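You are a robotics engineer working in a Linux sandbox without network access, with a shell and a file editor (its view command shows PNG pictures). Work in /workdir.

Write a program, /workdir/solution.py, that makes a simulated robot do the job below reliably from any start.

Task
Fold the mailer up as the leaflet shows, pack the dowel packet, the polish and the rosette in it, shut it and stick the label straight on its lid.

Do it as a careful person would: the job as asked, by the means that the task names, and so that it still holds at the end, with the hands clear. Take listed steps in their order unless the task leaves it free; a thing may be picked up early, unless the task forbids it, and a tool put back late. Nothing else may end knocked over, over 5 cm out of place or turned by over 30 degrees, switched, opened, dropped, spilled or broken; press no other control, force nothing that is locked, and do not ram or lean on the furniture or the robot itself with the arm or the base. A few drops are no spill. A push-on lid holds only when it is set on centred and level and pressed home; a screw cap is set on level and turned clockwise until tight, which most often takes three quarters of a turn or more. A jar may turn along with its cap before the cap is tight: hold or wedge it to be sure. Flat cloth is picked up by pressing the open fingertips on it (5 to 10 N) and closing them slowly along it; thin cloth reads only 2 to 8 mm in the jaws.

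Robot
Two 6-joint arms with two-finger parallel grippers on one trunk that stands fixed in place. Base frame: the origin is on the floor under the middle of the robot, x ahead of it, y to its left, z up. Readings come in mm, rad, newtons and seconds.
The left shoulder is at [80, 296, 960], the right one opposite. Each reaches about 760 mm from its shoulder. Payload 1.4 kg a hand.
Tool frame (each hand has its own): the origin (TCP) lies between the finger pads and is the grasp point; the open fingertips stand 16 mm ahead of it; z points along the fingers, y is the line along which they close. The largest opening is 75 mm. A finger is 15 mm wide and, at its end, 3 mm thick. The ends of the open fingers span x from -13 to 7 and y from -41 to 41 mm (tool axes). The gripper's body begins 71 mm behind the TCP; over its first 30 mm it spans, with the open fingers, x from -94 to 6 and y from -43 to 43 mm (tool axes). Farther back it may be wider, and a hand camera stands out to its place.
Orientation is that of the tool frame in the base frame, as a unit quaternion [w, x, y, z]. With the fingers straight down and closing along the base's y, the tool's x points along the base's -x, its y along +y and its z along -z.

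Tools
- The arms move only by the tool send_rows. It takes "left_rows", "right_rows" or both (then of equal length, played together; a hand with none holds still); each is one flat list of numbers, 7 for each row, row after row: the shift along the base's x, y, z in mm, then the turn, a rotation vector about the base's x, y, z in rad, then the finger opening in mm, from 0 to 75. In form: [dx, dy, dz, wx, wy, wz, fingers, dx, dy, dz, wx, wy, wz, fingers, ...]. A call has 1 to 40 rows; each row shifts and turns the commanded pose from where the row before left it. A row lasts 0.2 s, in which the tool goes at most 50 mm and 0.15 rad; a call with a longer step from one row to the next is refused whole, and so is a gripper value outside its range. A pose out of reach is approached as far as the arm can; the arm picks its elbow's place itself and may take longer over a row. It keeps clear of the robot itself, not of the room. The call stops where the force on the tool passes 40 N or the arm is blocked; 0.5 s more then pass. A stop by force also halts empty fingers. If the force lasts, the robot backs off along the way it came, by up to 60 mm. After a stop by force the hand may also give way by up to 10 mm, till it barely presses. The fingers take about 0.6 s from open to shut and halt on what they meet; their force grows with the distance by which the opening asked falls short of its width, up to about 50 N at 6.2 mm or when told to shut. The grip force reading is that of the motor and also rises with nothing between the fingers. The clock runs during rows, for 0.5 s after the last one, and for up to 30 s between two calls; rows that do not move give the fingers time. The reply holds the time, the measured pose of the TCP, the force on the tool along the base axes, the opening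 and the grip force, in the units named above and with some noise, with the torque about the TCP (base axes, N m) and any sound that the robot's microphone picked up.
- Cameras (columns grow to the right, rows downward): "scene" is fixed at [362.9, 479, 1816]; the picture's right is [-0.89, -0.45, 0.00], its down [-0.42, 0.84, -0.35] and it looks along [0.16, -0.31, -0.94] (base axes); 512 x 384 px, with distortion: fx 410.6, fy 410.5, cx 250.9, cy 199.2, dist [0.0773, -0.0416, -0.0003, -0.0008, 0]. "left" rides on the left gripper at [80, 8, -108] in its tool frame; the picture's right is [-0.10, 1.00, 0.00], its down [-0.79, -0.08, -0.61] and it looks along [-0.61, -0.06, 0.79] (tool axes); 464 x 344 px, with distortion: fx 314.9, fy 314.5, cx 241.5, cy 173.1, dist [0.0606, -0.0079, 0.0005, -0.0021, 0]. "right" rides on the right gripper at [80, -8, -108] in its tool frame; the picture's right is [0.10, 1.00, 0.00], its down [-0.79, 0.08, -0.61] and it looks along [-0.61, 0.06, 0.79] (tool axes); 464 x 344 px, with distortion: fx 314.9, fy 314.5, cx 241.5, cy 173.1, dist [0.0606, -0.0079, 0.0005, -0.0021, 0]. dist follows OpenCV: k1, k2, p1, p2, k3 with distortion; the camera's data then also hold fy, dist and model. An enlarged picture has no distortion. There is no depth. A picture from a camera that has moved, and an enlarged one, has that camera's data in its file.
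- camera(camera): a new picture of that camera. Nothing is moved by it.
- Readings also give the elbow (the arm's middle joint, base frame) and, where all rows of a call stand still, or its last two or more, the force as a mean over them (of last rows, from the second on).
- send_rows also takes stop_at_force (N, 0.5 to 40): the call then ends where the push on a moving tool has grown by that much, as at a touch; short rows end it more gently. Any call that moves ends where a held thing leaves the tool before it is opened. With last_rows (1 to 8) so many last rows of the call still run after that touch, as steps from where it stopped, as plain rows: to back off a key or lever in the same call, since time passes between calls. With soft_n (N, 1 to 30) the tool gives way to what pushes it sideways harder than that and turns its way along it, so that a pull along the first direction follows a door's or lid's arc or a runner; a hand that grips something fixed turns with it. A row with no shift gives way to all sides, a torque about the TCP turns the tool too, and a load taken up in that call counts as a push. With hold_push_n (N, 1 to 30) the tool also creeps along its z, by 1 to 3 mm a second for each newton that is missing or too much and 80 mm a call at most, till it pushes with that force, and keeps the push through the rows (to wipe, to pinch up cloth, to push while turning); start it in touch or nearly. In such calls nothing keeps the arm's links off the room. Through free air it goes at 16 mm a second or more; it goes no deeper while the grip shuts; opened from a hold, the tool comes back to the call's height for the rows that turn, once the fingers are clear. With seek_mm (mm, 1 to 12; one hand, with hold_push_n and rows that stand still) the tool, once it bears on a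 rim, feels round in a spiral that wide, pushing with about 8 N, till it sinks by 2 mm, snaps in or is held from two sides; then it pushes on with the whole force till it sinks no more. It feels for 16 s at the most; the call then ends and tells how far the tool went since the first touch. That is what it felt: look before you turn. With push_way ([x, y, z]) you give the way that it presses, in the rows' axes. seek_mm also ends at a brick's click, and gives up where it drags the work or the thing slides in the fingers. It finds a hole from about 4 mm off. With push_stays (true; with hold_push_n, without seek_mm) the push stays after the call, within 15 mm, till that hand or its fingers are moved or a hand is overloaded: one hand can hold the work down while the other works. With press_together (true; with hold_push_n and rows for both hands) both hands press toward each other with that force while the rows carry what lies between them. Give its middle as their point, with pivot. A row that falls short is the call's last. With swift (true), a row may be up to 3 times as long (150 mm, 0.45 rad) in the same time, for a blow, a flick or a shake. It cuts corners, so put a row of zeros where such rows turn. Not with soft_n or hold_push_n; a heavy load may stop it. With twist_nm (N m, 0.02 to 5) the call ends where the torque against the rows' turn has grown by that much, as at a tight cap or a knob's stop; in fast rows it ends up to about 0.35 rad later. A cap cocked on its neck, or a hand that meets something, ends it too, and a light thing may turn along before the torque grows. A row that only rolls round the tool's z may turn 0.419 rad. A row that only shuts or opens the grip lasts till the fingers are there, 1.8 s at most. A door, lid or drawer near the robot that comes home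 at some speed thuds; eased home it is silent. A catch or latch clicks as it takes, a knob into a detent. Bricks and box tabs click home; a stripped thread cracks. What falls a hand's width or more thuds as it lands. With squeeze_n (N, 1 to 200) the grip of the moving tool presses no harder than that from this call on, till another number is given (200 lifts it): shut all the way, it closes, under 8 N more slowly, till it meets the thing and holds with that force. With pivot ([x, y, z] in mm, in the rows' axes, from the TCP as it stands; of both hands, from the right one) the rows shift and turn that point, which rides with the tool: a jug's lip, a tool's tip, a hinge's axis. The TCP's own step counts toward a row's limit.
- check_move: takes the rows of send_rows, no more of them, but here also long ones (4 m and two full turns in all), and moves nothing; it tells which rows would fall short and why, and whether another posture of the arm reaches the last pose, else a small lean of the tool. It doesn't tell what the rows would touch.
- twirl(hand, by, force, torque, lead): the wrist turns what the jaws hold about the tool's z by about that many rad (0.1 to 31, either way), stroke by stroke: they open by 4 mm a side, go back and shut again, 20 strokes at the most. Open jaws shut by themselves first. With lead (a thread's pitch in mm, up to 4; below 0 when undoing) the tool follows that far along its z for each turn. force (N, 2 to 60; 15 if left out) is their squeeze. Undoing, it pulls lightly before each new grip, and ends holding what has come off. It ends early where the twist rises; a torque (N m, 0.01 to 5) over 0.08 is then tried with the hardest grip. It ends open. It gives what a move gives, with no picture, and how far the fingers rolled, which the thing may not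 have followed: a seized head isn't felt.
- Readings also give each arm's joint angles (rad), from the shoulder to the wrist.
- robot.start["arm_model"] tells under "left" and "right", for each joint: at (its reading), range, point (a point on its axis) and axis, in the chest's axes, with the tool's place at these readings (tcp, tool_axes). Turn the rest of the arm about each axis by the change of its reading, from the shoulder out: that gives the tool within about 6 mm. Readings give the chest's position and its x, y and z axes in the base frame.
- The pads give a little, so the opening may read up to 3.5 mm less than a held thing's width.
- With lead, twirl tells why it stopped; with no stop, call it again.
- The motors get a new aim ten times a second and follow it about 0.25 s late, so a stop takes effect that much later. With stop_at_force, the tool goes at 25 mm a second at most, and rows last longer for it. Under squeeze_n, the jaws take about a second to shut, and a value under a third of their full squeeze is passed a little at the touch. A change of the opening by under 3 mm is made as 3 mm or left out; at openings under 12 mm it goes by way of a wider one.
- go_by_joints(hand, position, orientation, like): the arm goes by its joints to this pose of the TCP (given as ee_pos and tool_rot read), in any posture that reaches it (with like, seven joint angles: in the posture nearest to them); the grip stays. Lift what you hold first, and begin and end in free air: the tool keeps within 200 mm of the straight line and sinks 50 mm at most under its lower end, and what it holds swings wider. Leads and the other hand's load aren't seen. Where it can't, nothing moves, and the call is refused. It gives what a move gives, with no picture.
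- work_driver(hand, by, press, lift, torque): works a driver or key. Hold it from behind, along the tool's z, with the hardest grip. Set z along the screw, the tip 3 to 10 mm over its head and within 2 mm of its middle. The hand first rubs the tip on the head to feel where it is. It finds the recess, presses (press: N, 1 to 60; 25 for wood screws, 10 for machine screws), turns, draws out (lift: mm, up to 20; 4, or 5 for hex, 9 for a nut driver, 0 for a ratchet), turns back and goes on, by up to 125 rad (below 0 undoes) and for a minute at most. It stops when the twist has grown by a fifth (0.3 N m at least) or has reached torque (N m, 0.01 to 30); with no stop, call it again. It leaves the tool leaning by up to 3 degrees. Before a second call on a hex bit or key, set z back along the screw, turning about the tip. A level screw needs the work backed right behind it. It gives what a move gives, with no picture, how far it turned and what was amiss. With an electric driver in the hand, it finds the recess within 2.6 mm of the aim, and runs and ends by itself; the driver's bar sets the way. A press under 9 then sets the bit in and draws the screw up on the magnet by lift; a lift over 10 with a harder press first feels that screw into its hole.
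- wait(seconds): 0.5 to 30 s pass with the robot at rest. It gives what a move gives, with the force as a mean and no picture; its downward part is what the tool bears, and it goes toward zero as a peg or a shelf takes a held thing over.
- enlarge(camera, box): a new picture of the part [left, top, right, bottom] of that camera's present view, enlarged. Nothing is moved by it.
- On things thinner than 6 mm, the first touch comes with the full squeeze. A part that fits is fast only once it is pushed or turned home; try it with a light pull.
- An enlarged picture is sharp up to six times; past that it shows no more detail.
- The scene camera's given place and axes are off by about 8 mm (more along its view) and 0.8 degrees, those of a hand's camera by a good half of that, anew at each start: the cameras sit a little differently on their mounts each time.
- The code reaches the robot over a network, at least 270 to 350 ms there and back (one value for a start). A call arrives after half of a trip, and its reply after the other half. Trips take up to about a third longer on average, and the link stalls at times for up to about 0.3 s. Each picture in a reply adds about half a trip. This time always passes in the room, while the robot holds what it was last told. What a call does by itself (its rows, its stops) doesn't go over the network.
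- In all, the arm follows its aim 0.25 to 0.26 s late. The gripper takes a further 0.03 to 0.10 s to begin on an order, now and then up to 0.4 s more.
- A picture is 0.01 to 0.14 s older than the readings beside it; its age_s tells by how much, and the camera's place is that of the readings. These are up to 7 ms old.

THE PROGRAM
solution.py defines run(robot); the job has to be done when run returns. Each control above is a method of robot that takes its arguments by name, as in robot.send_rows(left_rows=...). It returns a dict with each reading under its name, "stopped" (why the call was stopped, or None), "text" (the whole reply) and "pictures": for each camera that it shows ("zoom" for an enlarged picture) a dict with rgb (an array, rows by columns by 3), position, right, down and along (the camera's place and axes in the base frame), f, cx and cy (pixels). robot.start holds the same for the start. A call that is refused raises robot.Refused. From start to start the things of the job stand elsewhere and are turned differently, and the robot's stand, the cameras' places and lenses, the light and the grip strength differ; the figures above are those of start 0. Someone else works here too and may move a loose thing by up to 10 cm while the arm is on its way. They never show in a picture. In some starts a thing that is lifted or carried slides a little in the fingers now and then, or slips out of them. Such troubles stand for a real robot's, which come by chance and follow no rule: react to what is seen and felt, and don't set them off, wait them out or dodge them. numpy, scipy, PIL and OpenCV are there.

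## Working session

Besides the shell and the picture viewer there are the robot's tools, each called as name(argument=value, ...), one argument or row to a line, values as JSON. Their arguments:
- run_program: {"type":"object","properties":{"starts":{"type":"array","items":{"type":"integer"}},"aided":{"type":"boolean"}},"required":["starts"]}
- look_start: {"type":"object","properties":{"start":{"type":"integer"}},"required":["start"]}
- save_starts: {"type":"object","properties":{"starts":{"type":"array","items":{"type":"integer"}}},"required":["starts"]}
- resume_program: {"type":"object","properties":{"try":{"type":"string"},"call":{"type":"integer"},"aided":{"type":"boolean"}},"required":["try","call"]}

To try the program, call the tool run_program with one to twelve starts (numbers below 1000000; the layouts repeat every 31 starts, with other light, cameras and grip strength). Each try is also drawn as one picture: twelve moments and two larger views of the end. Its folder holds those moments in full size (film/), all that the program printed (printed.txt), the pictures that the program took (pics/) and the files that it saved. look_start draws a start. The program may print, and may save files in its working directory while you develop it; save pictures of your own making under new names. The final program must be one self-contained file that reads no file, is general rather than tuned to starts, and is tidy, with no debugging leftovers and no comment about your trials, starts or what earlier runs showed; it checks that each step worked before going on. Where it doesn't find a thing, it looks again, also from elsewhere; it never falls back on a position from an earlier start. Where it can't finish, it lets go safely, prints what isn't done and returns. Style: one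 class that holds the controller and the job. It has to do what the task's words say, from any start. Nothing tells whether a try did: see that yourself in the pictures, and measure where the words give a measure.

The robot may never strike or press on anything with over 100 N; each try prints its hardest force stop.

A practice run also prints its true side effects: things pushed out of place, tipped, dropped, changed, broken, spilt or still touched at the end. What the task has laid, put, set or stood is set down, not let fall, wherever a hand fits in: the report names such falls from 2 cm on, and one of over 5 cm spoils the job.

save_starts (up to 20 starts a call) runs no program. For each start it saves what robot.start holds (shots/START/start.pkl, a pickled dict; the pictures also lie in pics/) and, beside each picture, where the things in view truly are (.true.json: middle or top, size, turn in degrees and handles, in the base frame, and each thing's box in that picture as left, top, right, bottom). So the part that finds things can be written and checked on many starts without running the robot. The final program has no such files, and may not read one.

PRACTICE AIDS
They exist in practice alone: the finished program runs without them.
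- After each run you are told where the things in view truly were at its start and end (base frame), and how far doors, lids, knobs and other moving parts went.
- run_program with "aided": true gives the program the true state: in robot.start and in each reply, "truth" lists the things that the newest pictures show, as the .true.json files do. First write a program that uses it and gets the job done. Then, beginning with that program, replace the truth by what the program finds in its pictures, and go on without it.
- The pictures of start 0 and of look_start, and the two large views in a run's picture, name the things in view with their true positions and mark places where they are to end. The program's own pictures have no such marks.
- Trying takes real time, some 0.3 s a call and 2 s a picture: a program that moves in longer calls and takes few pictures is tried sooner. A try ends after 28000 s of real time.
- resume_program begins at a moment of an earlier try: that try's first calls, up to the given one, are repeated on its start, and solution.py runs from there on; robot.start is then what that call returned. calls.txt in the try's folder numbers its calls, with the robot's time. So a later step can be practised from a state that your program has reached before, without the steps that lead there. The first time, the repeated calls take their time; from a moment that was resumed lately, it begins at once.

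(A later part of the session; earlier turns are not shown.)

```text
truly, at the end (base frame, mm): mailer middle [416.0, 254.0, 742.0], turned -5.0 degrees; dowel packet middle [465.0, -183.0, 750.0], turned 74.0 degrees; mailer inside top [416.0, 258.0, 743.0], turned -5.0 degrees; polish middle [407.0, 65.0, 749.0], turned 117.0 degrees; rosette middle [558.0, 75.0, 749.0], turned 116.0 degrees; label middle [643.0, 60.0, 815.0], turned -67.0 degrees; mailer left lid wing middle [327.0, 415.0, 751.0], turned to -0.0 degrees (shut 90.0, open 0.0); mailer tuck flap middle [434.0, 478.0, 764.0], turned to 0.6 degrees (shut 90.0, open 0.0); mailer lid middle [428.0, 407.0, 751.0], turned to 10.4 degrees (shut 90.0, open 0.0); mailer left back ear middle [310.0, 339.0, 742.0], turned to -0.0 degrees (shut 90.0, open 0.0); mailer back wall middle [422.0, 331.0, 742.0], turned to -0.0 degrees (shut 90.0, open 0.0); mailer right lid wing middle [529.0, 399.0, 751.0], turned to -0.0 degrees (shut 90.0, open 0.0); mailer left outer wall middle [296.0, 263.0, 742.0], turned to 0.1 degrees (shut 90.0, open 0.0); mailer left wall top middle [266.0, 266.0, 742.0], turned to 0.0 degrees (shut 90.0, open 0.0); mailer left inner wall middle [238.0, 268.0, 742.0], turned to 0.0 degrees (shut 90.0, open 0.0); mailer right back ear middle [534.0, 321.0, 742.0], turned to 0.0 degrees (shut 90.0, open 0.0)
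truly, parts that move: mailer right front ear turns from 90 (shut) to 0 (open) degrees: -0 at the start, -0 to -0 on the way, 0 at the end; mailer right outer wall turns from 90 (shut) to 0 (open) degrees: -0 at the start, -0 to 0.1 on the way, 0.1 at the end; mailer right wall top turns from 90 (shut) to 0 (open) degrees: -0 at the start, -0 to -0 on the way, 0 at the end; mailer right inner wall turns from 90 (shut) to 0 (open) degrees: 0 at the start, 0 to 0 on the way, -0 at the end; mailer front wall turns from 90 (shut) to 0 (open) degrees: 0 at the start, 0 to 1.2 on the way, 0 at the end; mailer right back ear turns from 90 (shut) to 0 (open) degrees: 0 at the start, 0 to 0 on the way, 0 at the end; mailer back wall turns from 90 (shut) to 0 (open) degrees: -0 at the start, -0 to 14.6 on the way, -0 at the end; mailer left front ear turns from 90 (shut) to 0 (open) degrees: -0 at the start, -0 to -0 on the way, 0 at the end

start 46: the program ran to its end; ended at 489 s after 151 calls; force stops 0; side effects: none; picture: runs/098_start46/film.png
truly, at the start (base frame, mm): mailer middle [434.0, 345.0, 741.0], turned 154.0 degrees; dowel packet middle [508.0, -231.0, 750.0], turned -44.0 degrees; mailer inside top [432.0, 341.0, 743.0], turned 154.0 degrees; polish middle [417.0, -259.0, 749.0], turned -72.0 degrees; rosette middle [415.0, 15.0, 749.0], turned 112.0 degrees; label middle [596.0, -12.0, 815.0], turned -98.0 degrees; mailer lid middle [365.0, 206.0, 741.0], turned to -0.0 degrees (shut 90.0, open 0.0); mailer tuck flap middle [333.0, 141.0, 741.0], turned to -0.0 degrees (shut 90.0, open 0.0); mailer right lid wing middle [274.0, 251.0, 741.0], turned to 0.0 degrees (shut 90.0, open 0.0); mailer back wall middle [399.0, 275.0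, 741.0], turned to -0.0 degrees (shut 90.0, open 0.0); mailer right back ear middle [299.0, 326.0, 741.0], turned to 0.0 degrees (shut 90.0, open 0.0); mailer left lid wing middle [456.0, 161.0, 741.0], turned to 0.0 degrees (shut 90.0, open 0.0); mailer left back ear middle [500.0, 226.0, 741.0], turned to 0.0 degrees (shut 90.0, open 0.0); mailer right outer wall middle [326.0, 398.0, 741.0], turned to -0.0 degrees (shut 90.0, open 0.0); mailer right wall top middle [300.0, 411.0, 741.0], turned to -0.0 degrees (shut 90.0, open 0.0); mailer left outer wall middle [541.0, 291.0, 741.0], turned to -0.0 degrees (shut 90.0, open 0.0)
truly, at the end (base frame, mm): mailer middle [515.0, 198.0, 742.0], turned -3.0 degrees; dowel packet middle [508.0, -231.0, 750.0], turned -44.0 degrees; mailer inside top [516.0, 202.0, 744.0], turned -3.0 degrees; polish middle [417.0, -259.0, 749.0], turned -72.0 degrees; rosette middle [415.0, 15.0, 749.0], turned 112.0 degrees; label middle [596.0, -12.0, 815.0], turned -98.0 degrees; mailer left lid wing middle [423.0, 358.0, 752.0], turned to 0.0 degrees (shut 90.0, open 0.0); mailer left back ear middle [408.0, 281.0, 742.0], turned to 0.0 degrees (shut 90.0, open 0.0); mailer lid middle [524.0, 352.0, 751.0], turned to 12.5 degrees (shut 90.0, open 0.0); mailer tuck flap middle [528.0, 423.0, 766.0], turned to -0.2 degrees (shut 90.0, open 0.0); mailer back wall middle [520.0, 276.0, 742.0], turned to -1.6 degrees (shut 90.0, open 0.0); mailer left outer wall middle [396.0, 205.0, 742.0], turned to 0.9 degrees (shut 90.0, open 0.0); mailer left wall top middle [366.0, 207.0, 743.0], turned to 0.0 degrees (shut 90.0, open 0.0); mailer left inner wall middle [337.0, 209.0, 743.0], turned to -0.0 degrees (shut 90.0, open 0.0); mailer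 right lid wing middle [625.0, 346.0, 752.0], turned to 0.0 degrees (shut 90.0, open 0.0); glide packet middle [550.0, 540.0, 750.0], turned -86.0 degrees
truly, parts that move: mailer lid turns from 90 (shut) to 0 (open) degrees: -0 at the start, -0 to 39.3 on the way, 12.5 at the end; mailer tuck flap turns from 90 (shut) to 0 (open) degrees: -0 at the start, -0.2 to 4.2 on the way, -0.2 at the end; mailer right lid wing turns from 90 (shut) to 0 (open) degrees: 0 at the start, 0 to 0 on the way, 0 at the end; mailer back wall turns from 90 (shut) to 0 (open) degrees: -0 at the start, -2.3 to 12.9 on the way, -1.6 at the end; mailer right back ear turns from 90 (shut) to 0 (open) degrees: 0 at the start, 0 to 0 on the way, 0 at the end; mailer left lid wing turns from 90 (shut) to 0 (open) degrees: 0 at the start, 0 to 0 on the way, 0 at the end; mailer left back ear turns from 90 (shut) to 0 (open) degrees: 0 at the start, 0 to 0 on the way, 0 at the end; mailer right outer wall turns from 90 (shut) to 0 (open) degrees: -0 at the start, -0 to 1 on the way, 0.9 at the end

start 49: the program ran to its end; ended at 368 s after 121 calls; force stops 0; side effects: sp mailer is still touched; picture: runs/098_start49/film.png
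truly, at the start (base frame, mm): mailer middle [450.0, 153.0, 741.0], turned -80.0 degrees; dowel packet middle [656.0, -238.0, 750.0], turned 42.0 degrees; mailer inside top [454.0, 154.0, 743.0], turned -80.0 degrees; polish middle [384.0, -311.0, 749.0], turned 140.0 degrees; rosette middle [382.0, -111.0, 749.0], turned -137.0 degrees; label middle [477.0, -132.0, 815.0], turned -77.0 degrees; mailer right front ear middle [394.0, 29.0, 741.0], turned to -0.0 degrees (shut 90.0, open 0.0); mailer front wall middle [373.0, 140.0, 741.0], turned to 0.0 degrees (shut 90.0, open 0.0); mailer right outer wall middle [470.0, 35.0, 741.0], turned to -0.0 degrees (shut 90.0, open 0.0); mailer left front ear middle [355.0, 251.0, 741.0], turned to -0.0 degrees (shut 90.0, open 0.0); mailer right wall top middle [475.0, 5.0, 741.0], turned to -0.0 degrees (shut 90.0, open 0.0); mailer right inner wall middle [480.0, -23.0, 741.0], turned to 0.0 degrees (shut 90.0, open 0.0); mailer left outer wall middle [429.0, 271.0, 741.0], turned to -0.0 degrees (shut 90.0, open 0.0); mailer right back ear middle [545.0, 56.0, 741.0], turned to 0.0 degrees (shut 90.0, open 0.0); mailer back wall middle [527.0, 166.0, 741.0], turned to -0.0 degrees (shut 90.0, open 0.0); label feeder middle [518.0, -122.0, 777.0], turned -77.0 degrees
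truly, at the end (base frame, mm): mailer middle [395.0, 135.0, 742.0], turned -9.0 degrees; dowel packet middle [656.0, -238.0, 750.0], turned 42.0 degrees; mailer inside top [395.0, 139.0, 743.0], turned -9.0 degrees; polish middle [384.0, -311.0, 749.0], turned 140.0 degrees; rosette middle [382.0, -111.0, 749.0], turned -137.0 degrees; label middle [477.0, -132.0, 815.0], turned -77.0 degrees; mailer right outer wall middle [513.0, 115.0, 742.0], turned to 0.0 degrees (shut 90.0, open 0.0); mailer right wall top middle [543.0, 111.0, 742.0], turned to 0.1 degrees (shut 90.0, open 0.0); mailer right back ear middle [518.0, 192.0, 742.0], turned to 0.2 degrees (shut 90.0, open 0.0); mailer right inner wall middle [571.0, 106.0, 742.0], turned to 0.0 degrees (shut 90.0, open 0.0); mailer right front ear middle [493.0, 41.0, 742.0], turned to 0.0 degrees (shut 90.0, open 0.0); mailer back wall middle [407.0, 212.0, 742.0], turned to -0.0 degrees (shut 90.0, open 0.0); mailer front wall middle [382.0, 58.0, 742.0], turned to 0.0 degrees (shut 90.0, open 0.0); mailer right lid wing middle [520.0, 272.0, 742.0], turned to 0.2 degrees (shut 90.0, open 0.0); mailer lid middle [420.0, 287.0, 741.0], turned to 0.0 degrees (shut 90.0, open 0.0); mailer left outer wall middle [276.0, 154.0, 742.0], turned to 0.0 degrees (shut 90.0, open 0.0)
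truly, parts that move: mailer right front ear turns from 90 (shut) to 0 (open) degrees: -0 at the start, -0 to -0 on the way, 0 at the end; mailer front wall turns from 90 (shut) to 0 (open) degrees: 0 at the start, 0 to 0 on the way, 0 at the end; mailer right outer wall turns from 90 (shut) to 0 (open) degrees: -0 at the start, -0 to 0.1 on the way, 0 at the end; mailer left front ear turns from 90 (shut) to 0 (open) degrees: -0 at the start, -0 to -0 on the way, 0 at the end; mailer right wall top turns from 90 (shut) to 0 (open) degrees: -0 at the start, -0 to 0.1 on the way, 0.1 at the end; mailer right inner wall turns from 90 (shut) to 0 (open) degrees: 0 at the start, 0 to 0 on the way, 0 at the end; mailer left outer wall turns from 90 (shut) to 0 (open) degrees: -0 at the start, -0.2 to 0.1 on the way, 0 at the end; mailer right back ear turns from 90 (shut) to 0 (open) degrees: 0 at the start, 0 to 0.2 on the way, 0.2 at the end

start 52: the program ran to its end; ended at 551 s after 201 calls; force stops 0; side effects: sp mailer is still touched; sp mailer flap is still touched; picture: runs/098_start52/film.png
truly, at the start (base frame, mm): mailer middle [497.0, 197.0, 741.0], turned -72.0 degrees; dowel packet middle [525.0, -164.0, 750.0], turned 3.0 degrees; mailer inside top [500.0, 198.0, 743.0], turned -72.0 degrees; polish middle [439.0, -222.0, 749.0], turned 148.0 degrees; rosette middle [471.0, -72.0, 749.0], turned 51.0 degrees; label middle [624.0, -73.0, 815.0], turned -81.0 degrees; mailer front wall middle [423.0, 173.0, 741.0], turned to 0.0 degrees (shut 90.0, open 0.0); mailer left front ear middle [389.0, 280.0, 741.0], turned to -0.0 degrees (shut 90.0, open 0.0); mailer right front ear middle [459.0, 66.0, 741.0], turned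 to -0.0 degrees (shut 90.0, open 0.0); mailer left outer wall middle [459.0, 311.0, 741.0], turned to -0.0 degrees (shut 90.0, open 0.0); mailer left wall top middle [450.0, 339.0, 741.0], turned to -0.0 degrees (shut 90.0, open 0.0); mailer left inner wall middle [441.0, 367.0, 741.0], turned to -0.0 degrees (shut 90.0, open 0.0); mailer right outer wall middle [534.0, 83.0, 741.0], turned to -0.0 degrees (shut 90.0, open 0.0); mailer right wall top middle [543.0, 54.0, 741.0], turned to -0.0 degrees (shut 90.0, open 0.0); mailer back wall middle [571.0, 221.0, 741.0], turned to -0.0 degrees (shut 90.0, open 0.0); mailer left back ear middle [535.0, 327.0, 741.0], turned to 0.0 degrees (shut 90.0, open 0.0)
truly, at the end (base frame, mm): mailer middle [470.0, 142.0, 741.0], turned -14.0 degrees; dowel packet middle [525.0, -164.0, 750.0], turned 3.0 degrees; mailer inside top [471.0, 146.0, 743.0], turned -14.0 degrees; label middle [624.0, -73.0, 815.0], turned -81.0 degrees; mailer tuck flap middle [525.0, 362.0, 749.0], turned to 0.5 degrees (shut 90.0, open 0.0); mailer front wall middle [451.0, 67.0, 742.0], turned to 0.2 degrees (shut 90.0, open 0.0); mailer lid middle [508.0, 292.0, 745.0], turned to 3.6 degrees (shut 90.0, open 0.0); mailer left lid wing middle [410.0, 317.0, 745.0], turned to 0.0 degrees (shut 90.0, open 0.0); mailer left outer wall middle [354.0, 171.0, 742.0], turned to 0.0 degrees (shut 90.0, open 0.0); mailer left front ear middle [343.0, 95.0, 742.0], turned to 0.0 degrees (shut 90.0, open 0.0); mailer back wall middle [489.0, 218.0, 741.0], turned to -0.0 degrees (shut 90.0, open 0.0); mailer left wall top middle [325.0, 178.0, 742.0], turned to -0.0 degrees (shut 90.0, open 0.0); mailer left back ear middle [380.0, 244.0, 742.0], turned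 to 0.0 degrees (shut 90.0, open 0.0); mailer right lid wing middle [606.0, 268.0, 745.0], turned to 0.0 degrees (shut 90.0, open 0.0); mailer right front ear middle [560.0, 40.0, 742.0], turned to 0.0 degrees (shut 90.0, open 0.0); mailer right outer wall middle [586.0, 113.0, 742.0], turned to 0.0 degrees (shut 90.0, open 0.0)
truly, parts that move: mailer front wall turns from 90 (shut) to 0 (open) degrees: 0 at the start, 0 to 0.2 on the way, 0.2 at the end; mailer left front ear turns from 90 (shut) to 0 (open) degrees: -0 at the start, -0 to -0 on the way, 0 at the end; mailer right front ear turns from 90 (shut) to 0 (open) degrees: -0 at the start, -0 to -0 on the way, 0 at the end; mailer left outer wall turns from 90 (shut) to 0 (open) degrees: -0 at the start, -0 to -0 on the way, 0 at the end; mailer left wall top turns from 90 (shut) to 0 (open) degrees: -0 at the start, -0 to -0 on the way, -0 at the end; mailer left inner wall turns from 90 (shut) to 0 (open) degrees: -0 at the start, -0 to -0 on the way, -0 at the end; mailer right outer wall turns from 90 (shut) to 0 (open) degrees: -0 at the start, -0 to -0 on the way, 0 at the end; mailer right wall top turns from 90 (shut) to 0 (open) degrees: -0 at the start, -0 to -0 on the way, 0 at the end

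start 55: the program ran to its end; ended at 484 s after 171 calls; force stops 0; side effects: none; picture: runs/098_start55/film.png
truly, at the start (base frame, mm): mailer middle [480.0, 202.0, 741.0], turned -92.0 degrees; dowel packet middle [597.0, -274.0, 750.0], turned -106.0 degrees; mailer inside top [484.0, 202.0, 743.0], turned -92.0 degrees; polish middle [470.0, -72.0, 749.0], turned 85.0 degrees; rosette middle [588.0, -77.0, 749.0], turned 90.0 degrees; label middle [727.0, -40.0, 815.0], turned -75.0 degrees; mailer right front ear middle [400.0, 92.0, 741.0], turned to -0.0 degrees (shut 90.0, open 0.0); mailer front wall middle [402.0, 204.0, 741.0], turned to -0.0 degrees (shut 90.0, open 0.0); mailer right outer wall middle [477.0, 82.0, 741.0], turned to -0.0 degrees (shut 90.0, open 0.0); mailer right wall top middle [476.0, 52.0, 741.0], turned to 0.0 degrees (shut 90.0, open 0.0); mailer right inner wall middle [475.0, 23.0, 741.0], turned to 0.0 degrees (shut 90.0, open 0.0); mailer left front ear middle [406.0, 316.0, 741.0], turned to -0.0 degrees (shut 90.0, open 0.0); mailer right back ear middle [554.0, 88.0, 741.0], turned to 0.0 degrees (shut 90.0, open 0.0); mailer back wall middle [558.0, 200.0, 741.0], turned to -0.0 degrees (shut 90.0, open 0.0); mailer left outer wall middle [483.0, 322.0, 741.0], turned to -0.0 degrees (shut 90.0, open 0.0); mailer left wall top middle [484.0, 352.0, 741.0], turned to -0.0 degrees (shut 90.0, open 0.0)
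truly, at the end (base frame, mm): mailer middle [496.0, 129.0, 741.0], turned -13.0 degrees; dowel packet middle [597.0, -274.0, 750.0], turned -106.0 degrees; mailer inside top [497.0, 132.0, 743.0], turned -13.0 degrees; polish middle [470.0, -72.0, 749.0], turned 85.0 degrees; rosette middle [588.0, -77.0, 749.0], turned 90.0 degrees; label middle [727.0, -40.0, 815.0], turned -75.0 degrees; mailer front wall middle [478.0, 53.0, 742.0], turned to 0.0 degrees (shut 90.0, open 0.0); mailer left front ear middle [369.0, 79.0, 742.0], turned to 0.0 degrees (shut 90.0, open 0.0); mailer left outer wall middle [379.0, 155.0, 742.0], turned to 0.0 degrees (shut 90.0, open 0.0); mailer right front ear middle [588.0, 29.0, 742.0], turned to 0.0 degrees (shut 90.0, open 0.0); mailer left wall top middle [350.0, 162.0, 742.0], turned to -0.0 degrees (shut 90.0, open 0.0); mailer back wall middle [513.0, 205.0, 741.0], turned to -0.0 degrees (shut 90.0, open 0.0); mailer right outer wall middle [613.0, 102.0, 742.0], turned to 0.0 degrees (shut 90.0, open 0.0); mailer left back ear middle [403.0, 228.0, 742.0], turned to 0.0 degrees (shut 90.0, open 0.0); mailer left inner wall middle [321.0, 168.0, 742.0], turned to -0.0 degrees (shut 90.0, open 0.0); mailer right wall top middle [642.0, 95.0, 742.0], turned to -0.0 degrees (shut 90.0, open 0.0)
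truly, parts that move: mailer right front ear turns from 90 (shut) to 0 (open) degrees: -0 at the start, -0 to -0 on the way, 0 at the end; mailer front wall turns from 90 (shut) to 0 (open) degrees: -0 at the start, -0 to -0 on the way, 0 at the end; mailer right outer wall turns from 90 (shut) to 0 (open) degrees: -0 at the start, -0 to -0 on the way, 0 at the end; mailer right wall top turns from 90 (shut) to 0 (open) degrees: 0 at the start, 0 to 0 on the way, -0 at the end; mailer right inner wall turns from 90 (shut) to 0 (open) degrees: 0 at the start, 0 to 0 on the way, -0 at the end; mailer left front ear turns from 90 (shut) to 0 (open) degrees: -0 at the start, -0 to -0 on the way, 0 at the end; mailer right back ear turns from 90 (shut) to 0 (open) degrees: 0 at the start, 0 to 0 on the way, 0 at the end; mailer back wall turns from 90 (shut) to 0 (open) degrees: -0 at the start, -0 to -0 on the way, -0 at the end

start 58: the program ran to its end; ended at 606 s after 181 calls; force stops 0; side effects: sp mailer flap is still touched; picture: runs/098_start58/film.png
truly, at the start (base frame, mm): mailer middle [386.0, 337.0, 741.0], turned -83.0 degrees; dowel packet middle [474.0, -159.0, 750.0], turned 149.0 degrees; mailer inside top [390.0, 337.0, 743.0], turned -83.0 degrees; polish middle [300.0, 80.0, 749.0], turned 156.0 degrees; rosette middle [367.0, -98.0, 749.0], turned 99.0 degrees; label middle [497.0, 44.0, 815.0], turned -64.0 degrees; mailer front wall middle [309.0, 328.0, 741.0], turned to 0.0 degrees (shut 90.0, open 0.0); mailer right front ear middle [323.0, 216.0, 741.0], turned to -0.0 degrees (shut 90.0, open 0.0); mailer right outer wall middle [400.0, 217.0, 741.0], turned to -0.0 degrees (shut 90.0, open 0.0);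 mailer right wall top middle [403.0, 188.0, 741.0], turned to -0.0 degrees (shut 90.0, open 0.0); mailer right inner wall middle [406.0, 159.0, 741.0], turned to 0.0 degrees (shut 90.0, open 0.0); mailer left front ear middle [297.0, 439.0, 741.0], turned to -0.0 degrees (shut 90.0, open 0.0); mailer right back ear middle [475.0, 234.0, 741.0], turned to 0.0 degrees (shut 90.0, open 0.0); mailer back wall middle [464.0, 346.0, 741.0], turned to -0.0 degrees (shut 90.0, open 0.0); mailer left outer wall middle [372.0, 456.0, 741.0], turned to -0.0 degrees (shut 90.0, open 0.0); mailer left wall top middle [369.0, 485.0, 741.0], turned to -0.0 degrees (shut 90.0, open 0.0)
truly, at the end (base frame, mm): mailer middle [453.0, 292.0, 742.0], turned -5.0 degrees; dowel packet middle [474.0, -159.0, 750.0], turned 149.0 degrees; mailer inside top [454.0, 296.0, 743.0], turned -5.0 degrees; polish middle [300.0, 80.0, 749.0], turned 156.0 degrees; rosette middle [367.0, -98.0, 749.0], turned 99.0 degrees; label middle [497.0, 44.0, 815.0], turned -64.0 degrees; mailer tuck flap middle [457.0, 325.0, 914.0], turned to 1.6 degrees (shut 90.0, open 0.0); mailer lid middle [458.0, 340.0, 843.0], turned to 18.9 degrees (shut 90.0, open 0.0); mailer right lid wing middle [559.0, 330.0, 844.0], turned to -0.0 degrees (shut 90.0, open 0.0); mailer left lid wing middle [357.0, 350.0, 844.0], turned to 0.0 degrees (shut 90.0, open 0.0); mailer back wall middle [459.0, 347.0, 768.0], turned to 82.8 degrees (shut 90.0, open 0.0); mailer right back ear middle [570.0, 339.0, 766.0], turned to -6.6 degrees (shut 90.0, open 0.0); mailer left back ear middle [347.0, 360.0, 766.0], turned to -6.6 degrees (shut 90.0, open 0.0); mailer front wall middle [446.0, 217.0, 751.0], turned to 22.0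 degrees (shut 90.0, open 0.0); mailer right outer wall middle [573.0, 281.0, 742.0], turned to 0.1 degrees (shut 90.0, open 0.0); mailer left outer wall middle [334.0, 304.0, 742.0], turned to 0.2 degrees (shut 90.0, open 0.0)
truly, parts that move: mailer front wall turns from 90 (shut) to 0 (open) degrees: 0 at the start, 0 to 58.4 on the way, 22 at the end; mailer right front ear turns from 90 (shut) to 0 (open) degrees: -0 at the start, -0 to -0 on the way, 0 at the end; mailer right outer wall turns from 90 (shut) to 0 (open) degrees: -0 at the start, -0 to 0.2 on the way, 0.1 at the end; mailer right wall top turns from 90 (shut) to 0 (open) degrees: -0 at the start, -0 to 0.1 on the way, 0.1 at the end; mailer right inner wall turns from 90 (shut) to 0 (open) degrees: 0 at the start, 0 to 0.1 on the way, 0.1 at the end; mailer left front ear turns from 90 (shut) to 0 (open) degrees: -0 at the start, -0 to 1.1 on the way, 1.1 at the end; mailer right back ear turns from 90 (shut) to 0 (open) degrees: 0 at the start, -6.6 to 0 on the way, -6.6 at the end; mailer back wall turns from 90 (shut) to 0 (open) degrees: -0 at the start, -0 to 145.7 on the way, 82.8 at the end
```

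```bash
cd /workdir/dev; ls; wc -l src/*.py; ls ../runs | grep 098; cat l.sh; for n in 36 41; do echo == $n; tail -n 25 ../runs/098_start$n/printed.txt | cut -c1-220; done
```

```text
__pycache__
base.py
bgdry.sh
build.sh
cal1.py
cal2.py
cal3.py
cal4.py
dead
dev.py
dry.py
drystates
ed.py
exp.py
exp2.py
exp3.py
f.sh
g.sh
job.py
l.sh
lag.py
latch.py
layouts.pkl
lib.py
mon.sh
mont.py
off.py
planar
r.sh
rect.py
src
src_095
tip.py
vis.py
vis2.py
wrap.py
   462 src/10_head.py
   380 src/20_arm.py
   250 src/30_vision.py
   153 src/40_find.py
   156 src/45_inspect.py
   274 src/50_plan.py
   340 src/60_fold.py
   336 src/70_do.py
   309 src/80_job.py
  2660 total
098_start36
098_start37
098_start39
098_start40
098_start41
098_start42
098_start45
098_start46
098_start49
098_start52
098_start55
098_start58
#!/bin/sh
# usage: l.sh RUN FROM TO
for f in /workdir/runs/$1*; do
awk -F'[][]' -v a=${2:-0} -v b=${3:-99999} '$2>=a && $2<=b || $2==""' $f/log.txt | sed 's/[rl][bf]e=[0-9]* //g; s/fw=\(89\|90\) //g; s/[lr][wi][tw]=[0-9]* //g; s/[lr]ow=\(89\|90\) //g; s/rerr //; s/, /,/g' | cut -c1-${4:-200}
done
== 36
== 41
```

```bash
cd /workdir/dev; for n in 36 41; do echo == $n; ls ../runs/098_start$n ../runs/098_start$n/pics; cat ../runs/098_start$n/log.txt | cut -c1-220 | tail -n 30; cat ../runs/098_start$n/calls.txt | cut -c1-200; done
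```

```text
== 36
../runs/098_start36:
calls.txt
film
film.png
log.txt
p0003s.pic
p0003s.png
p0004s.pic
p0004s.png
p0005s.pic
p0005s.png
p0006s.pic
p0006s.png
p0007s.pic
p0007s.png
p0008s.pic
p0008s.png
p0009s.pic
p0009s.png
pics
printed.txt
solution.py

../runs/098_start36/pics:
000_left.json
000_left.png
000_right.json
000_right.png
000_scene.json
000_scene.png
004_scene.json
004_scene.png
005_scene.json
005_scene.png
006_scene.json
006_scene.png
007_scene.json
007_scene.png
008_scene.json
008_scene.png
009_scene.json
009_scene.png
010_scene.json
010_scene.png
[3] FAILURE the blank cannot be found ['get_ready']
[4] FAILURE the blank cannot be found ['get_ready']
[5] FAILURE the blank cannot be found ['get_ready']
[6] FAILURE the blank cannot be found ['get_ready']
[7] FAILURE the blank cannot be found ['get_ready']
[8] FAILURE the blank cannot be found ['get_ready']
[8] Traceback (most recent call last):
  File "/workdir/dev/wrap.py", line 88, in go_on
    s.persist(step);s.mark('STEP '+name)
    ~~~~~~~~~^^^^^^
  File "/workdir/dev/job.py", line 2635, in persist
    raise failure
  File "/workdir/dev/job.py", line 2629, in persist
    if not step():
           ~~~~^^
  File "/workdir/dev/job.py", line 2370, in get_ready
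    raise Failure("the blank cannot be found")
job.Failure: the blank cannot be found

1 3.6 s send_rows
2 11.2 s send_rows
3 11.5 s camera
4 12.3 s camera
5 13.1 s camera
6 13.9 s camera
7 14.7 s camera
8 15.5 s camera
9 16.4 s camera
== 41
../runs/098_start41:
calls.txt
film
film.png
log.txt
p0003s.pic
p0003s.png
p0004s.pic
p0004s.png
p0005s.pic
p0005s.png
p0006s.pic
p0006s.png
p0007s.pic
p0007s.png
p0008s.pic
p0008s.png
p0009s.pic
p0009s.png
pics
printed.txt
solution.py

../runs/098_start41/pics:
000_left.json
000_left.png
000_right.json
000_right.png
000_scene.json
000_scene.png
005_scene.json
005_scene.png
006_scene.json
006_scene.png
007_scene.json
007_scene.png
008_scene.json
008_scene.png
009_scene.json
009_scene.png
010_scene.json
010_scene.png
011_scene.json
011_scene.png
[3] FAILURE the blank cannot be found ['get_ready']
[4] FAILURE the blank cannot be found ['get_ready']
[5] FAILURE the blank cannot be found ['get_ready']
[6] FAILURE the blank cannot be found ['get_ready']
[7] FAILURE the blank cannot be found ['get_ready']
[8] FAILURE the blank cannot be found ['get_ready']
[8] Traceback (most recent call last):
  File "/workdir/dev/wrap.py", line 88, in go_on
    s.persist(step);s.mark('STEP '+name)
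    ~~~~~~~~~^^^^^^
  File "/workdir/dev/job.py", line 2635, in persist
    raise failure
  File "/workdir/dev/job.py", line 2629, in persist
    if not step():
           ~~~~^^
  File "/workdir/dev/job.py", line 2370, in get_ready
    raise Failure("the blank cannot be found")
job.Failure: the blank cannot be found

1 8.4 s send_rows
2 15.0 s send_rows
3 15.4 s camera
4 16.3 s camera
5 17.2 s camera
6 18.1 s camera
7 19.0 s camera
8 19.9 s camera
9 20.8 s camera
```

```bash
cd /workdir/dev; cat src/80_job.py
```

```text
    # ---------------------------------------------------------------- the job

    def look_round(self):
        """Find the things that are still to be packed, and all else that is in the way."""
        self.park(*SIDES)
        pic = self.look()
        if self.label is None:
            self.note_label(self.find_label(pic))
        self.things.update({name: thing for name, thing in self.find_things(pic).items() if name not in self.packed})
        self.find_clutter(pic)

    def get_ready(self):
        """Find all things, and calibrate both arms and all cameras on the flat blank."""
        self.park(*SIDES)
        self.sightings, self.fix = [], {hand: ARM_USUAL.copy() for hand in SIDES}
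        self.place = self.find_blank(self.look())
        if self.place is None:
            raise Failure("the blank cannot be found")
        M, origin = box_frame(self.place)
        pic = self.zoom(origin + M @ BALANCE, 640)
        self.place = self.fit_edges([pic], (20, 14, 9, 6, 3, 2), (15, 5))["place"]
        self.note("sight", self.sight(pic), self.place)
        self.find_table(self.look())
        self.look_round()
        for hand in SIDES:
            self.survey(hand)
            self.park(hand)
            self.check_unmoved()
        self.label = None
        self.find_table(self.look())
        self.look_round()
        self.check()

    def next_folds(self, angles, best):
        """The folds that may come next: their names, their works, their actions, and what should or may come of them."""
        def end_height(name):
            face, reach, _ = ROWS[name]
            return placed(angles, face, (PANELS[name]["hinge"] + reach * PANELS[name]["out"]) * [1, 1, 0])[2]

        def swing(name, top):
            return fold(f"raise the {name}", partial(self.swing_work, angles, name, top), self.swing, {name: sprung(top)})

        def side_fold(side):
            outer, bend = f"{side} outer wall", bend_of(angles, side)
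            if bend >= 55:
                return fold(f"roll the {outer}", partial(self.roll_work, angles, side), self.roll,
                            side_wall(side, 89, 179), side_wall(side, 48, 115))
            if end_height(outer) < 7 and angles[outer] < 45:
                return fold(f"lift the {outer}", partial(self.lift_work, angles, outer), self.scoop, {outer: 12})
            return fold(f"crease the {outer}", partial(self.crease_work, angles, side), self.crease,
                        side_wall(side, 18, 73), side_wall(side, 48, 20))

        # A blank whose lid is a little raised may rock back, and then its back wall seems to slope down.
        angles = {**angles, "back wall": max(angles["back wall"], 0)}
        if end_height("back wall") < 12:
            return [fold("lift the lid", partial(self.lift_work, angles, "back wall"), self.scoop, {"back wall": 0, "lid": 7})]
        if best["front wall"] < 14 and angles["back wall"] < 30:
            return [fold("tip up the blank", partial(self.tip_work, angles), self.swing, {"front wall": 30}, {"back wall": 20})]
        if best["back wall"] < 82:
            return [swing("back wall", 158)]
        if best["front wall"] < 81:
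            return [swing("front wall", 166)]
        sides = [side for side in SIDES if not locked(angles, side)]
        ears = [fold(f"turn in the {ear}", partial(self.ear_work, angles, ear), self.swing, {ear: 92, PANELS[ear]["parent"]: 68})
                for ear in (f"{side} {end} ear" for side in sides for end in ("back", "front")) if angles[ear] < 72]
        walls = [fold(name, partial(self.upright_work, angles, wall), self.swing, {wall: 82})
                 for wall, least in (("back wall", 73), ("front wall", 76)) for name in [f"set the {wall} upright"]
                 if angles[wall] < least - 2 * self.tries[name] and len(sides) == 2]
        straight = [side for side in sides if bend_of(angles, side) < 55]
        failed = sum(self.tries[f"crease the {side} outer wall"] for side in straight)
        if straight and angles["back wall"] > self.upright(angles) + max(2.5 - 3 * failed, 0) + 2 * self.tries["lean the lid back"]:
            walls.append(fold("lean the lid back", partial(self.lean_work, angles), self.swing,
                              {"back wall": self.upright(angles) - 2}))
        return ears or walls or [side_fold(side) for side in straight or sides]

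    def next_flaps(self, angles, best):
        """The folds that may come next on the lid. Only the spring of its tuck holds it shut, so that is bent sparingly."""
        lowered, home = angles["lid"] + angles["back wall"] - 90, {"lid": 90, "tuck": 90, "back wall": 90}
        if lowered > 86 - self.tries["press the lid home"]:
            return []
        if lowered > 60:
            return [fold("press the lid home", partial(self.home_work, angles), self.swing, home)]
        if angles["tuck"] < 56 - 2 * self.tries["fold the tuck"] and min(angles[wing] for wing in LID_FLAPS[1:]) < 30:
            top = 122 + 4 * self.tries["fold the tuck"]
            return [fold("fold the tuck", partial(self.tuck_work, angles, top), self.sweep, {"tuck": 64})]
        wings = [fold(f"fold the {wing}", partial(self.wing_work, angles, wing), self.sweep, {wing: 92})
                 for wing in LID_FLAPS[1:] if angles[wing] < 84 - 2 * self.tries[f"fold the {wing}"]]
        return wings or [fold("put the tuck in", partial(self.enter_work, angles), self.enter, home, {"lid": 33, "tuck": 62})]

    def relocate(self, works):
        """Slide the mailer to where the first of these pieces of work can be done, and as many more as can be."""
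        self.tries["slide"] += 1
        self.look_round()
        places, costs, first_leg = self.routes()
        best = self.best_place(works, places, costs)
        if best is None:
            raise Failure("there is no place at which the hands reach the mailer")
        target = places[best]
        for _ in range(6):
            offsets = np.c_[places[:, :2] - target[:2], 3 * wrap(places[:, 2] - target[2])]
            leg = first_leg(np.linalg.norm(offsets, axis=1).argmin())
            self.note("target", target, leg and (leg[0], len(leg[2]), leg[2][-1]))
            if leg is None:
                return
            self.slide(*leg)
            self.check()
            if np.linalg.norm(np.r_[self.place[:2] - target[:2], 3 * wrap(self.place[2] - target[2])]) < 30:
                return
            places, costs, first_leg = self.routes()

    def outlook(self, next_folds, count=6):
        """The works of the folds ahead, if each comes out as it should."""
        angles, best, works = self.angles, self.best, []
        while len(works) < count and (folds := next_folds(angles, best)):
            works.append(folds[0][1]())
            angles = {**angles, **folds[0][3][0]}
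            best = {name: max(best[name], angle) for name, angle in angles.items()}
        return works

    def fold_once(self, next_folds):
        """Make one of the next folds, or slide the mailer to where that can be done; tells whether any was left."""
        self.best = {name: max(self.best[name], angle) for name, angle in self.angles.items()}
        folds = next_folds(self.angles, self.best)
        for name, lay_out, action, outcomes in folds:
            work = lay_out()
            work["cost"] += min(self.tries[name], 2) * self.rng.uniform(-2, 2, len(work["cost"]))
            plan = self.choose(work, self.place)
            self.note("fold", name, plan and plan["score"])
            if plan and plan["score"] > -6 - 8 * self.tries["slide"]:
                self.begin(name)
                self.carry_out(plan, action)
                self.mark("done")
                self.check(*outcomes)
                self.mark(name)
                return True
        if folds:
            self.relocate(self.outlook(next_folds))
            self.mark("relocated")
        return bool(folds)

    def shut_once(self):
        """With its tuck folded the mailer is hard to slide, so it first goes to where the whole lid can be worked on."""
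        if not self.tries["fold the tuck"] and not self.tries["slide"]:
            works = self.outlook(self.next_flaps)
            if grips := self.label and self.label_grips():
                shut = {**self.angles, **dict.fromkeys(("back wall", "lid", *LID_FLAPS), 90)}
                works.append(dict(self.label_work(shut, grips), weight=0.12))
            if not all((plan := self.choose(work, self.place)) and plan["score"] > 4 for work in works):
                self.relocate(works)
                self.mark("relocated")
        return self.fold_once(self.next_flaps)

    def begin(self, name):
        """Count a try at something, and give up what never comes out right."""
        self.tries[name] += 1
        self.tries["slide"] = 0
        if self.tries[name] > 9:
            raise Failure(f"it does not work to {name}")

    def search(self, hand, find, near):
        """What a function finds in a hand's pictures: first where it is thought to be, then all over the table."""
        spots = [vec(self.edge + x, y, TABLE) for x, y in ((120, -330), (320, -330), (320, -110), (120, -110), (220, 110))]
        for spot in spots if near is None else [near, near, *spots]:
            q, _, Rs = self.views(hand, spot, 15, (220, 320))
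            if len(q):
                self.travel(hand, q[np.argmin(4 * Rs[:, 2, 2] + np.abs(q - self.aim[hand]).max(1))], 75)
                if found := find(self.look(hand)):
                    return found
        return None

    def locate(self, name):
        """Find a thing on the table from above, and then more exactly with the right hand's camera; tells whether it is there."""
        self.look_round()
        self.note("from above", name, name in self.things and (self.things[name]["middle"].round(1), self.things[name]["yaw"], self.things[name]["match"]))
        found = self.search("right", lambda pic: self.find_things(pic).get(name), self.things.get(name, {}).get("middle"))
        self.note("from near", name, found and (found["middle"].round(1), found["yaw"], found["match"]), self.truth.get(name))
        if found:
            self.things[name] = found
            self.map_room()
        return bool(found)

    def pack(self, name):
        """One try at packing a thing; tells whether it is still to be packed."""
        if name in self.packed:
            return False
        if not self.locate(name):
            raise Failure(f"the {name} cannot be found")
        work = self.pack_work(self.angles, name)
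        plan = self.choose(work, self.place)
        self.note("pack", name, plan and (plan["score"], plan["settings"]))
        if plan is None:
            self.relocate([work] + [self.pack_work(self.angles, other) for other in self.things if other != name])
            self.mark("relocated")
            return True
        self.begin(f"pack the {name}")
        grip = plan["settings"][5]
        if self.fetch(name, grip):
            thing = self.things.pop(name)
            self.map_room()
            try:
                self.set_down(name, plan)
            finally:
                if name not in self.packed and self.holding(name):
                    self.put_back(thing, grip)
            self.check()
            self.mark("packed")
        return name not in self.packed

    def take_label(self):
        """One try at taking the label off its feeder, once the lid is within reach; tells whether it is still there."""
        self.look_round()
        if self.label:
            self.note_label(self.find_label(self.zoom(self.label[0], 330)))
        else:
            self.note_label(self.search("right", self.find_label, None))
        if not self.label:
            raise Failure("the label cannot be found")
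        work = self.label_work(self.angles, self.label_grips())
        plan = self.choose(work, self.place)
        if plan is None:
            self.relocate([work, self.dab_work(self.angles, LABEL_SPOT)])
            return True
        hand, grip = plan["hand"], plan["settings"][2]
        self.note("label", hand, plan["settings"], plan["score"], self.label, self.truth.get("label"))
        self.begin("take the label")
        self.note_label(self.search(hand, self.find_label, self.label[0]))
        self.note("near", self.label)
        if self.peel(hand, grip):
            self.carried = {hand: grip}
        return not self.carried

    def lay_label(self):
        """One try at laying the label on the lid; tells whether it is still held."""
        if not self.carried:
            return False
        (hand, grip), = self.carried.items()
        work = self.label_work(self.angles, [(0, hand, grip)])
        plan = self.choose(work, self.place)
        if plan is None:
            self.relocate([work])
        else:
            self.lay(plan)
        return bool(self.carried)

    def label_on_lid(self):
        """The label's middle in the box's frame, and how far it is from straight."""
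        self.check()
        M, origin = box_frame(self.place)
        found = self.find_label(self.zoom(origin + M @ LABEL_SPOT, 330), LABEL_SPOT[2])
        found = found or self.search("right", partial(self.find_label, height=LABEL_SPOT[2]), origin + M @ LABEL_SPOT)
        self.note("on lid", found and ((found[0] - origin) @ M, wrap(found[1] - self.place[2], 90)), self.truth.get("label"))
        if not found or (np.abs((found[0] - origin) @ M)[:2] > (70, 25)).any():
            raise Failure("the label is not on the lid")
        return (found[0] - origin) @ M, wrap(found[1] - self.place[2], 90)

    def press_label(self):
        """One try at pressing the label on; tells whether that is still to be done."""
        work = self.dab_work(self.angles, self.label_on_lid()[0])
        plan = self.choose(work, self.place)
        if plan is None:
            self.relocate([work])
            return True
        self.carry_out(plan, self.dab)
        if abs(skew := self.label_on_lid()[1]) > 5:
            print(f"Not done: the label sits {abs(skew):.0f} degrees askew.")
        return False

    def persist(self, step):
        """Repeat a step while something is left of it; after a failure, take stock and try again."""
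        failure, failures = None, 0
        while failures < 6:
            try:
                if failure and step != self.get_ready:
                    self.check()
                if self.tries["slide"] > 6:
                    raise Failure("the mailer cannot be slid to where the hands reach it")
                if not step():
                    return
                failure = None
            except Failure as error:
                failure, failures = error, failures + 1
                self.note("FAILURE", error, self.where(error))
        raise failure

    def steps(self):
        return {"find the blank": self.get_ready, "fold up the tray": partial(self.fold_once, self.next_folds),
                **{f"pack the {name}": partial(self.pack, name) for name in THINGS},
                "shut the mailer": self.shut_once, "take the label": self.take_label,
                "lay it on the lid": self.lay_label, "press it on": self.press_label}

    def run(self):
        steps = self.steps()
        try:
            for name in list(steps):
                self.persist(steps[name])
                del steps[name]
                self.mark("STEP " + name)
        except Failure as failure:
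            print(f"Not done: {', '.join(steps)}, because {failure}.")
        for hand in self.away[::-1]:
            try:
                self.park(hand)
            except Failure as failure:
                print(f"Not done: clear the {hand} hand away, because {failure}.")


def run(robot):
    MailerJob(robot).run()
```

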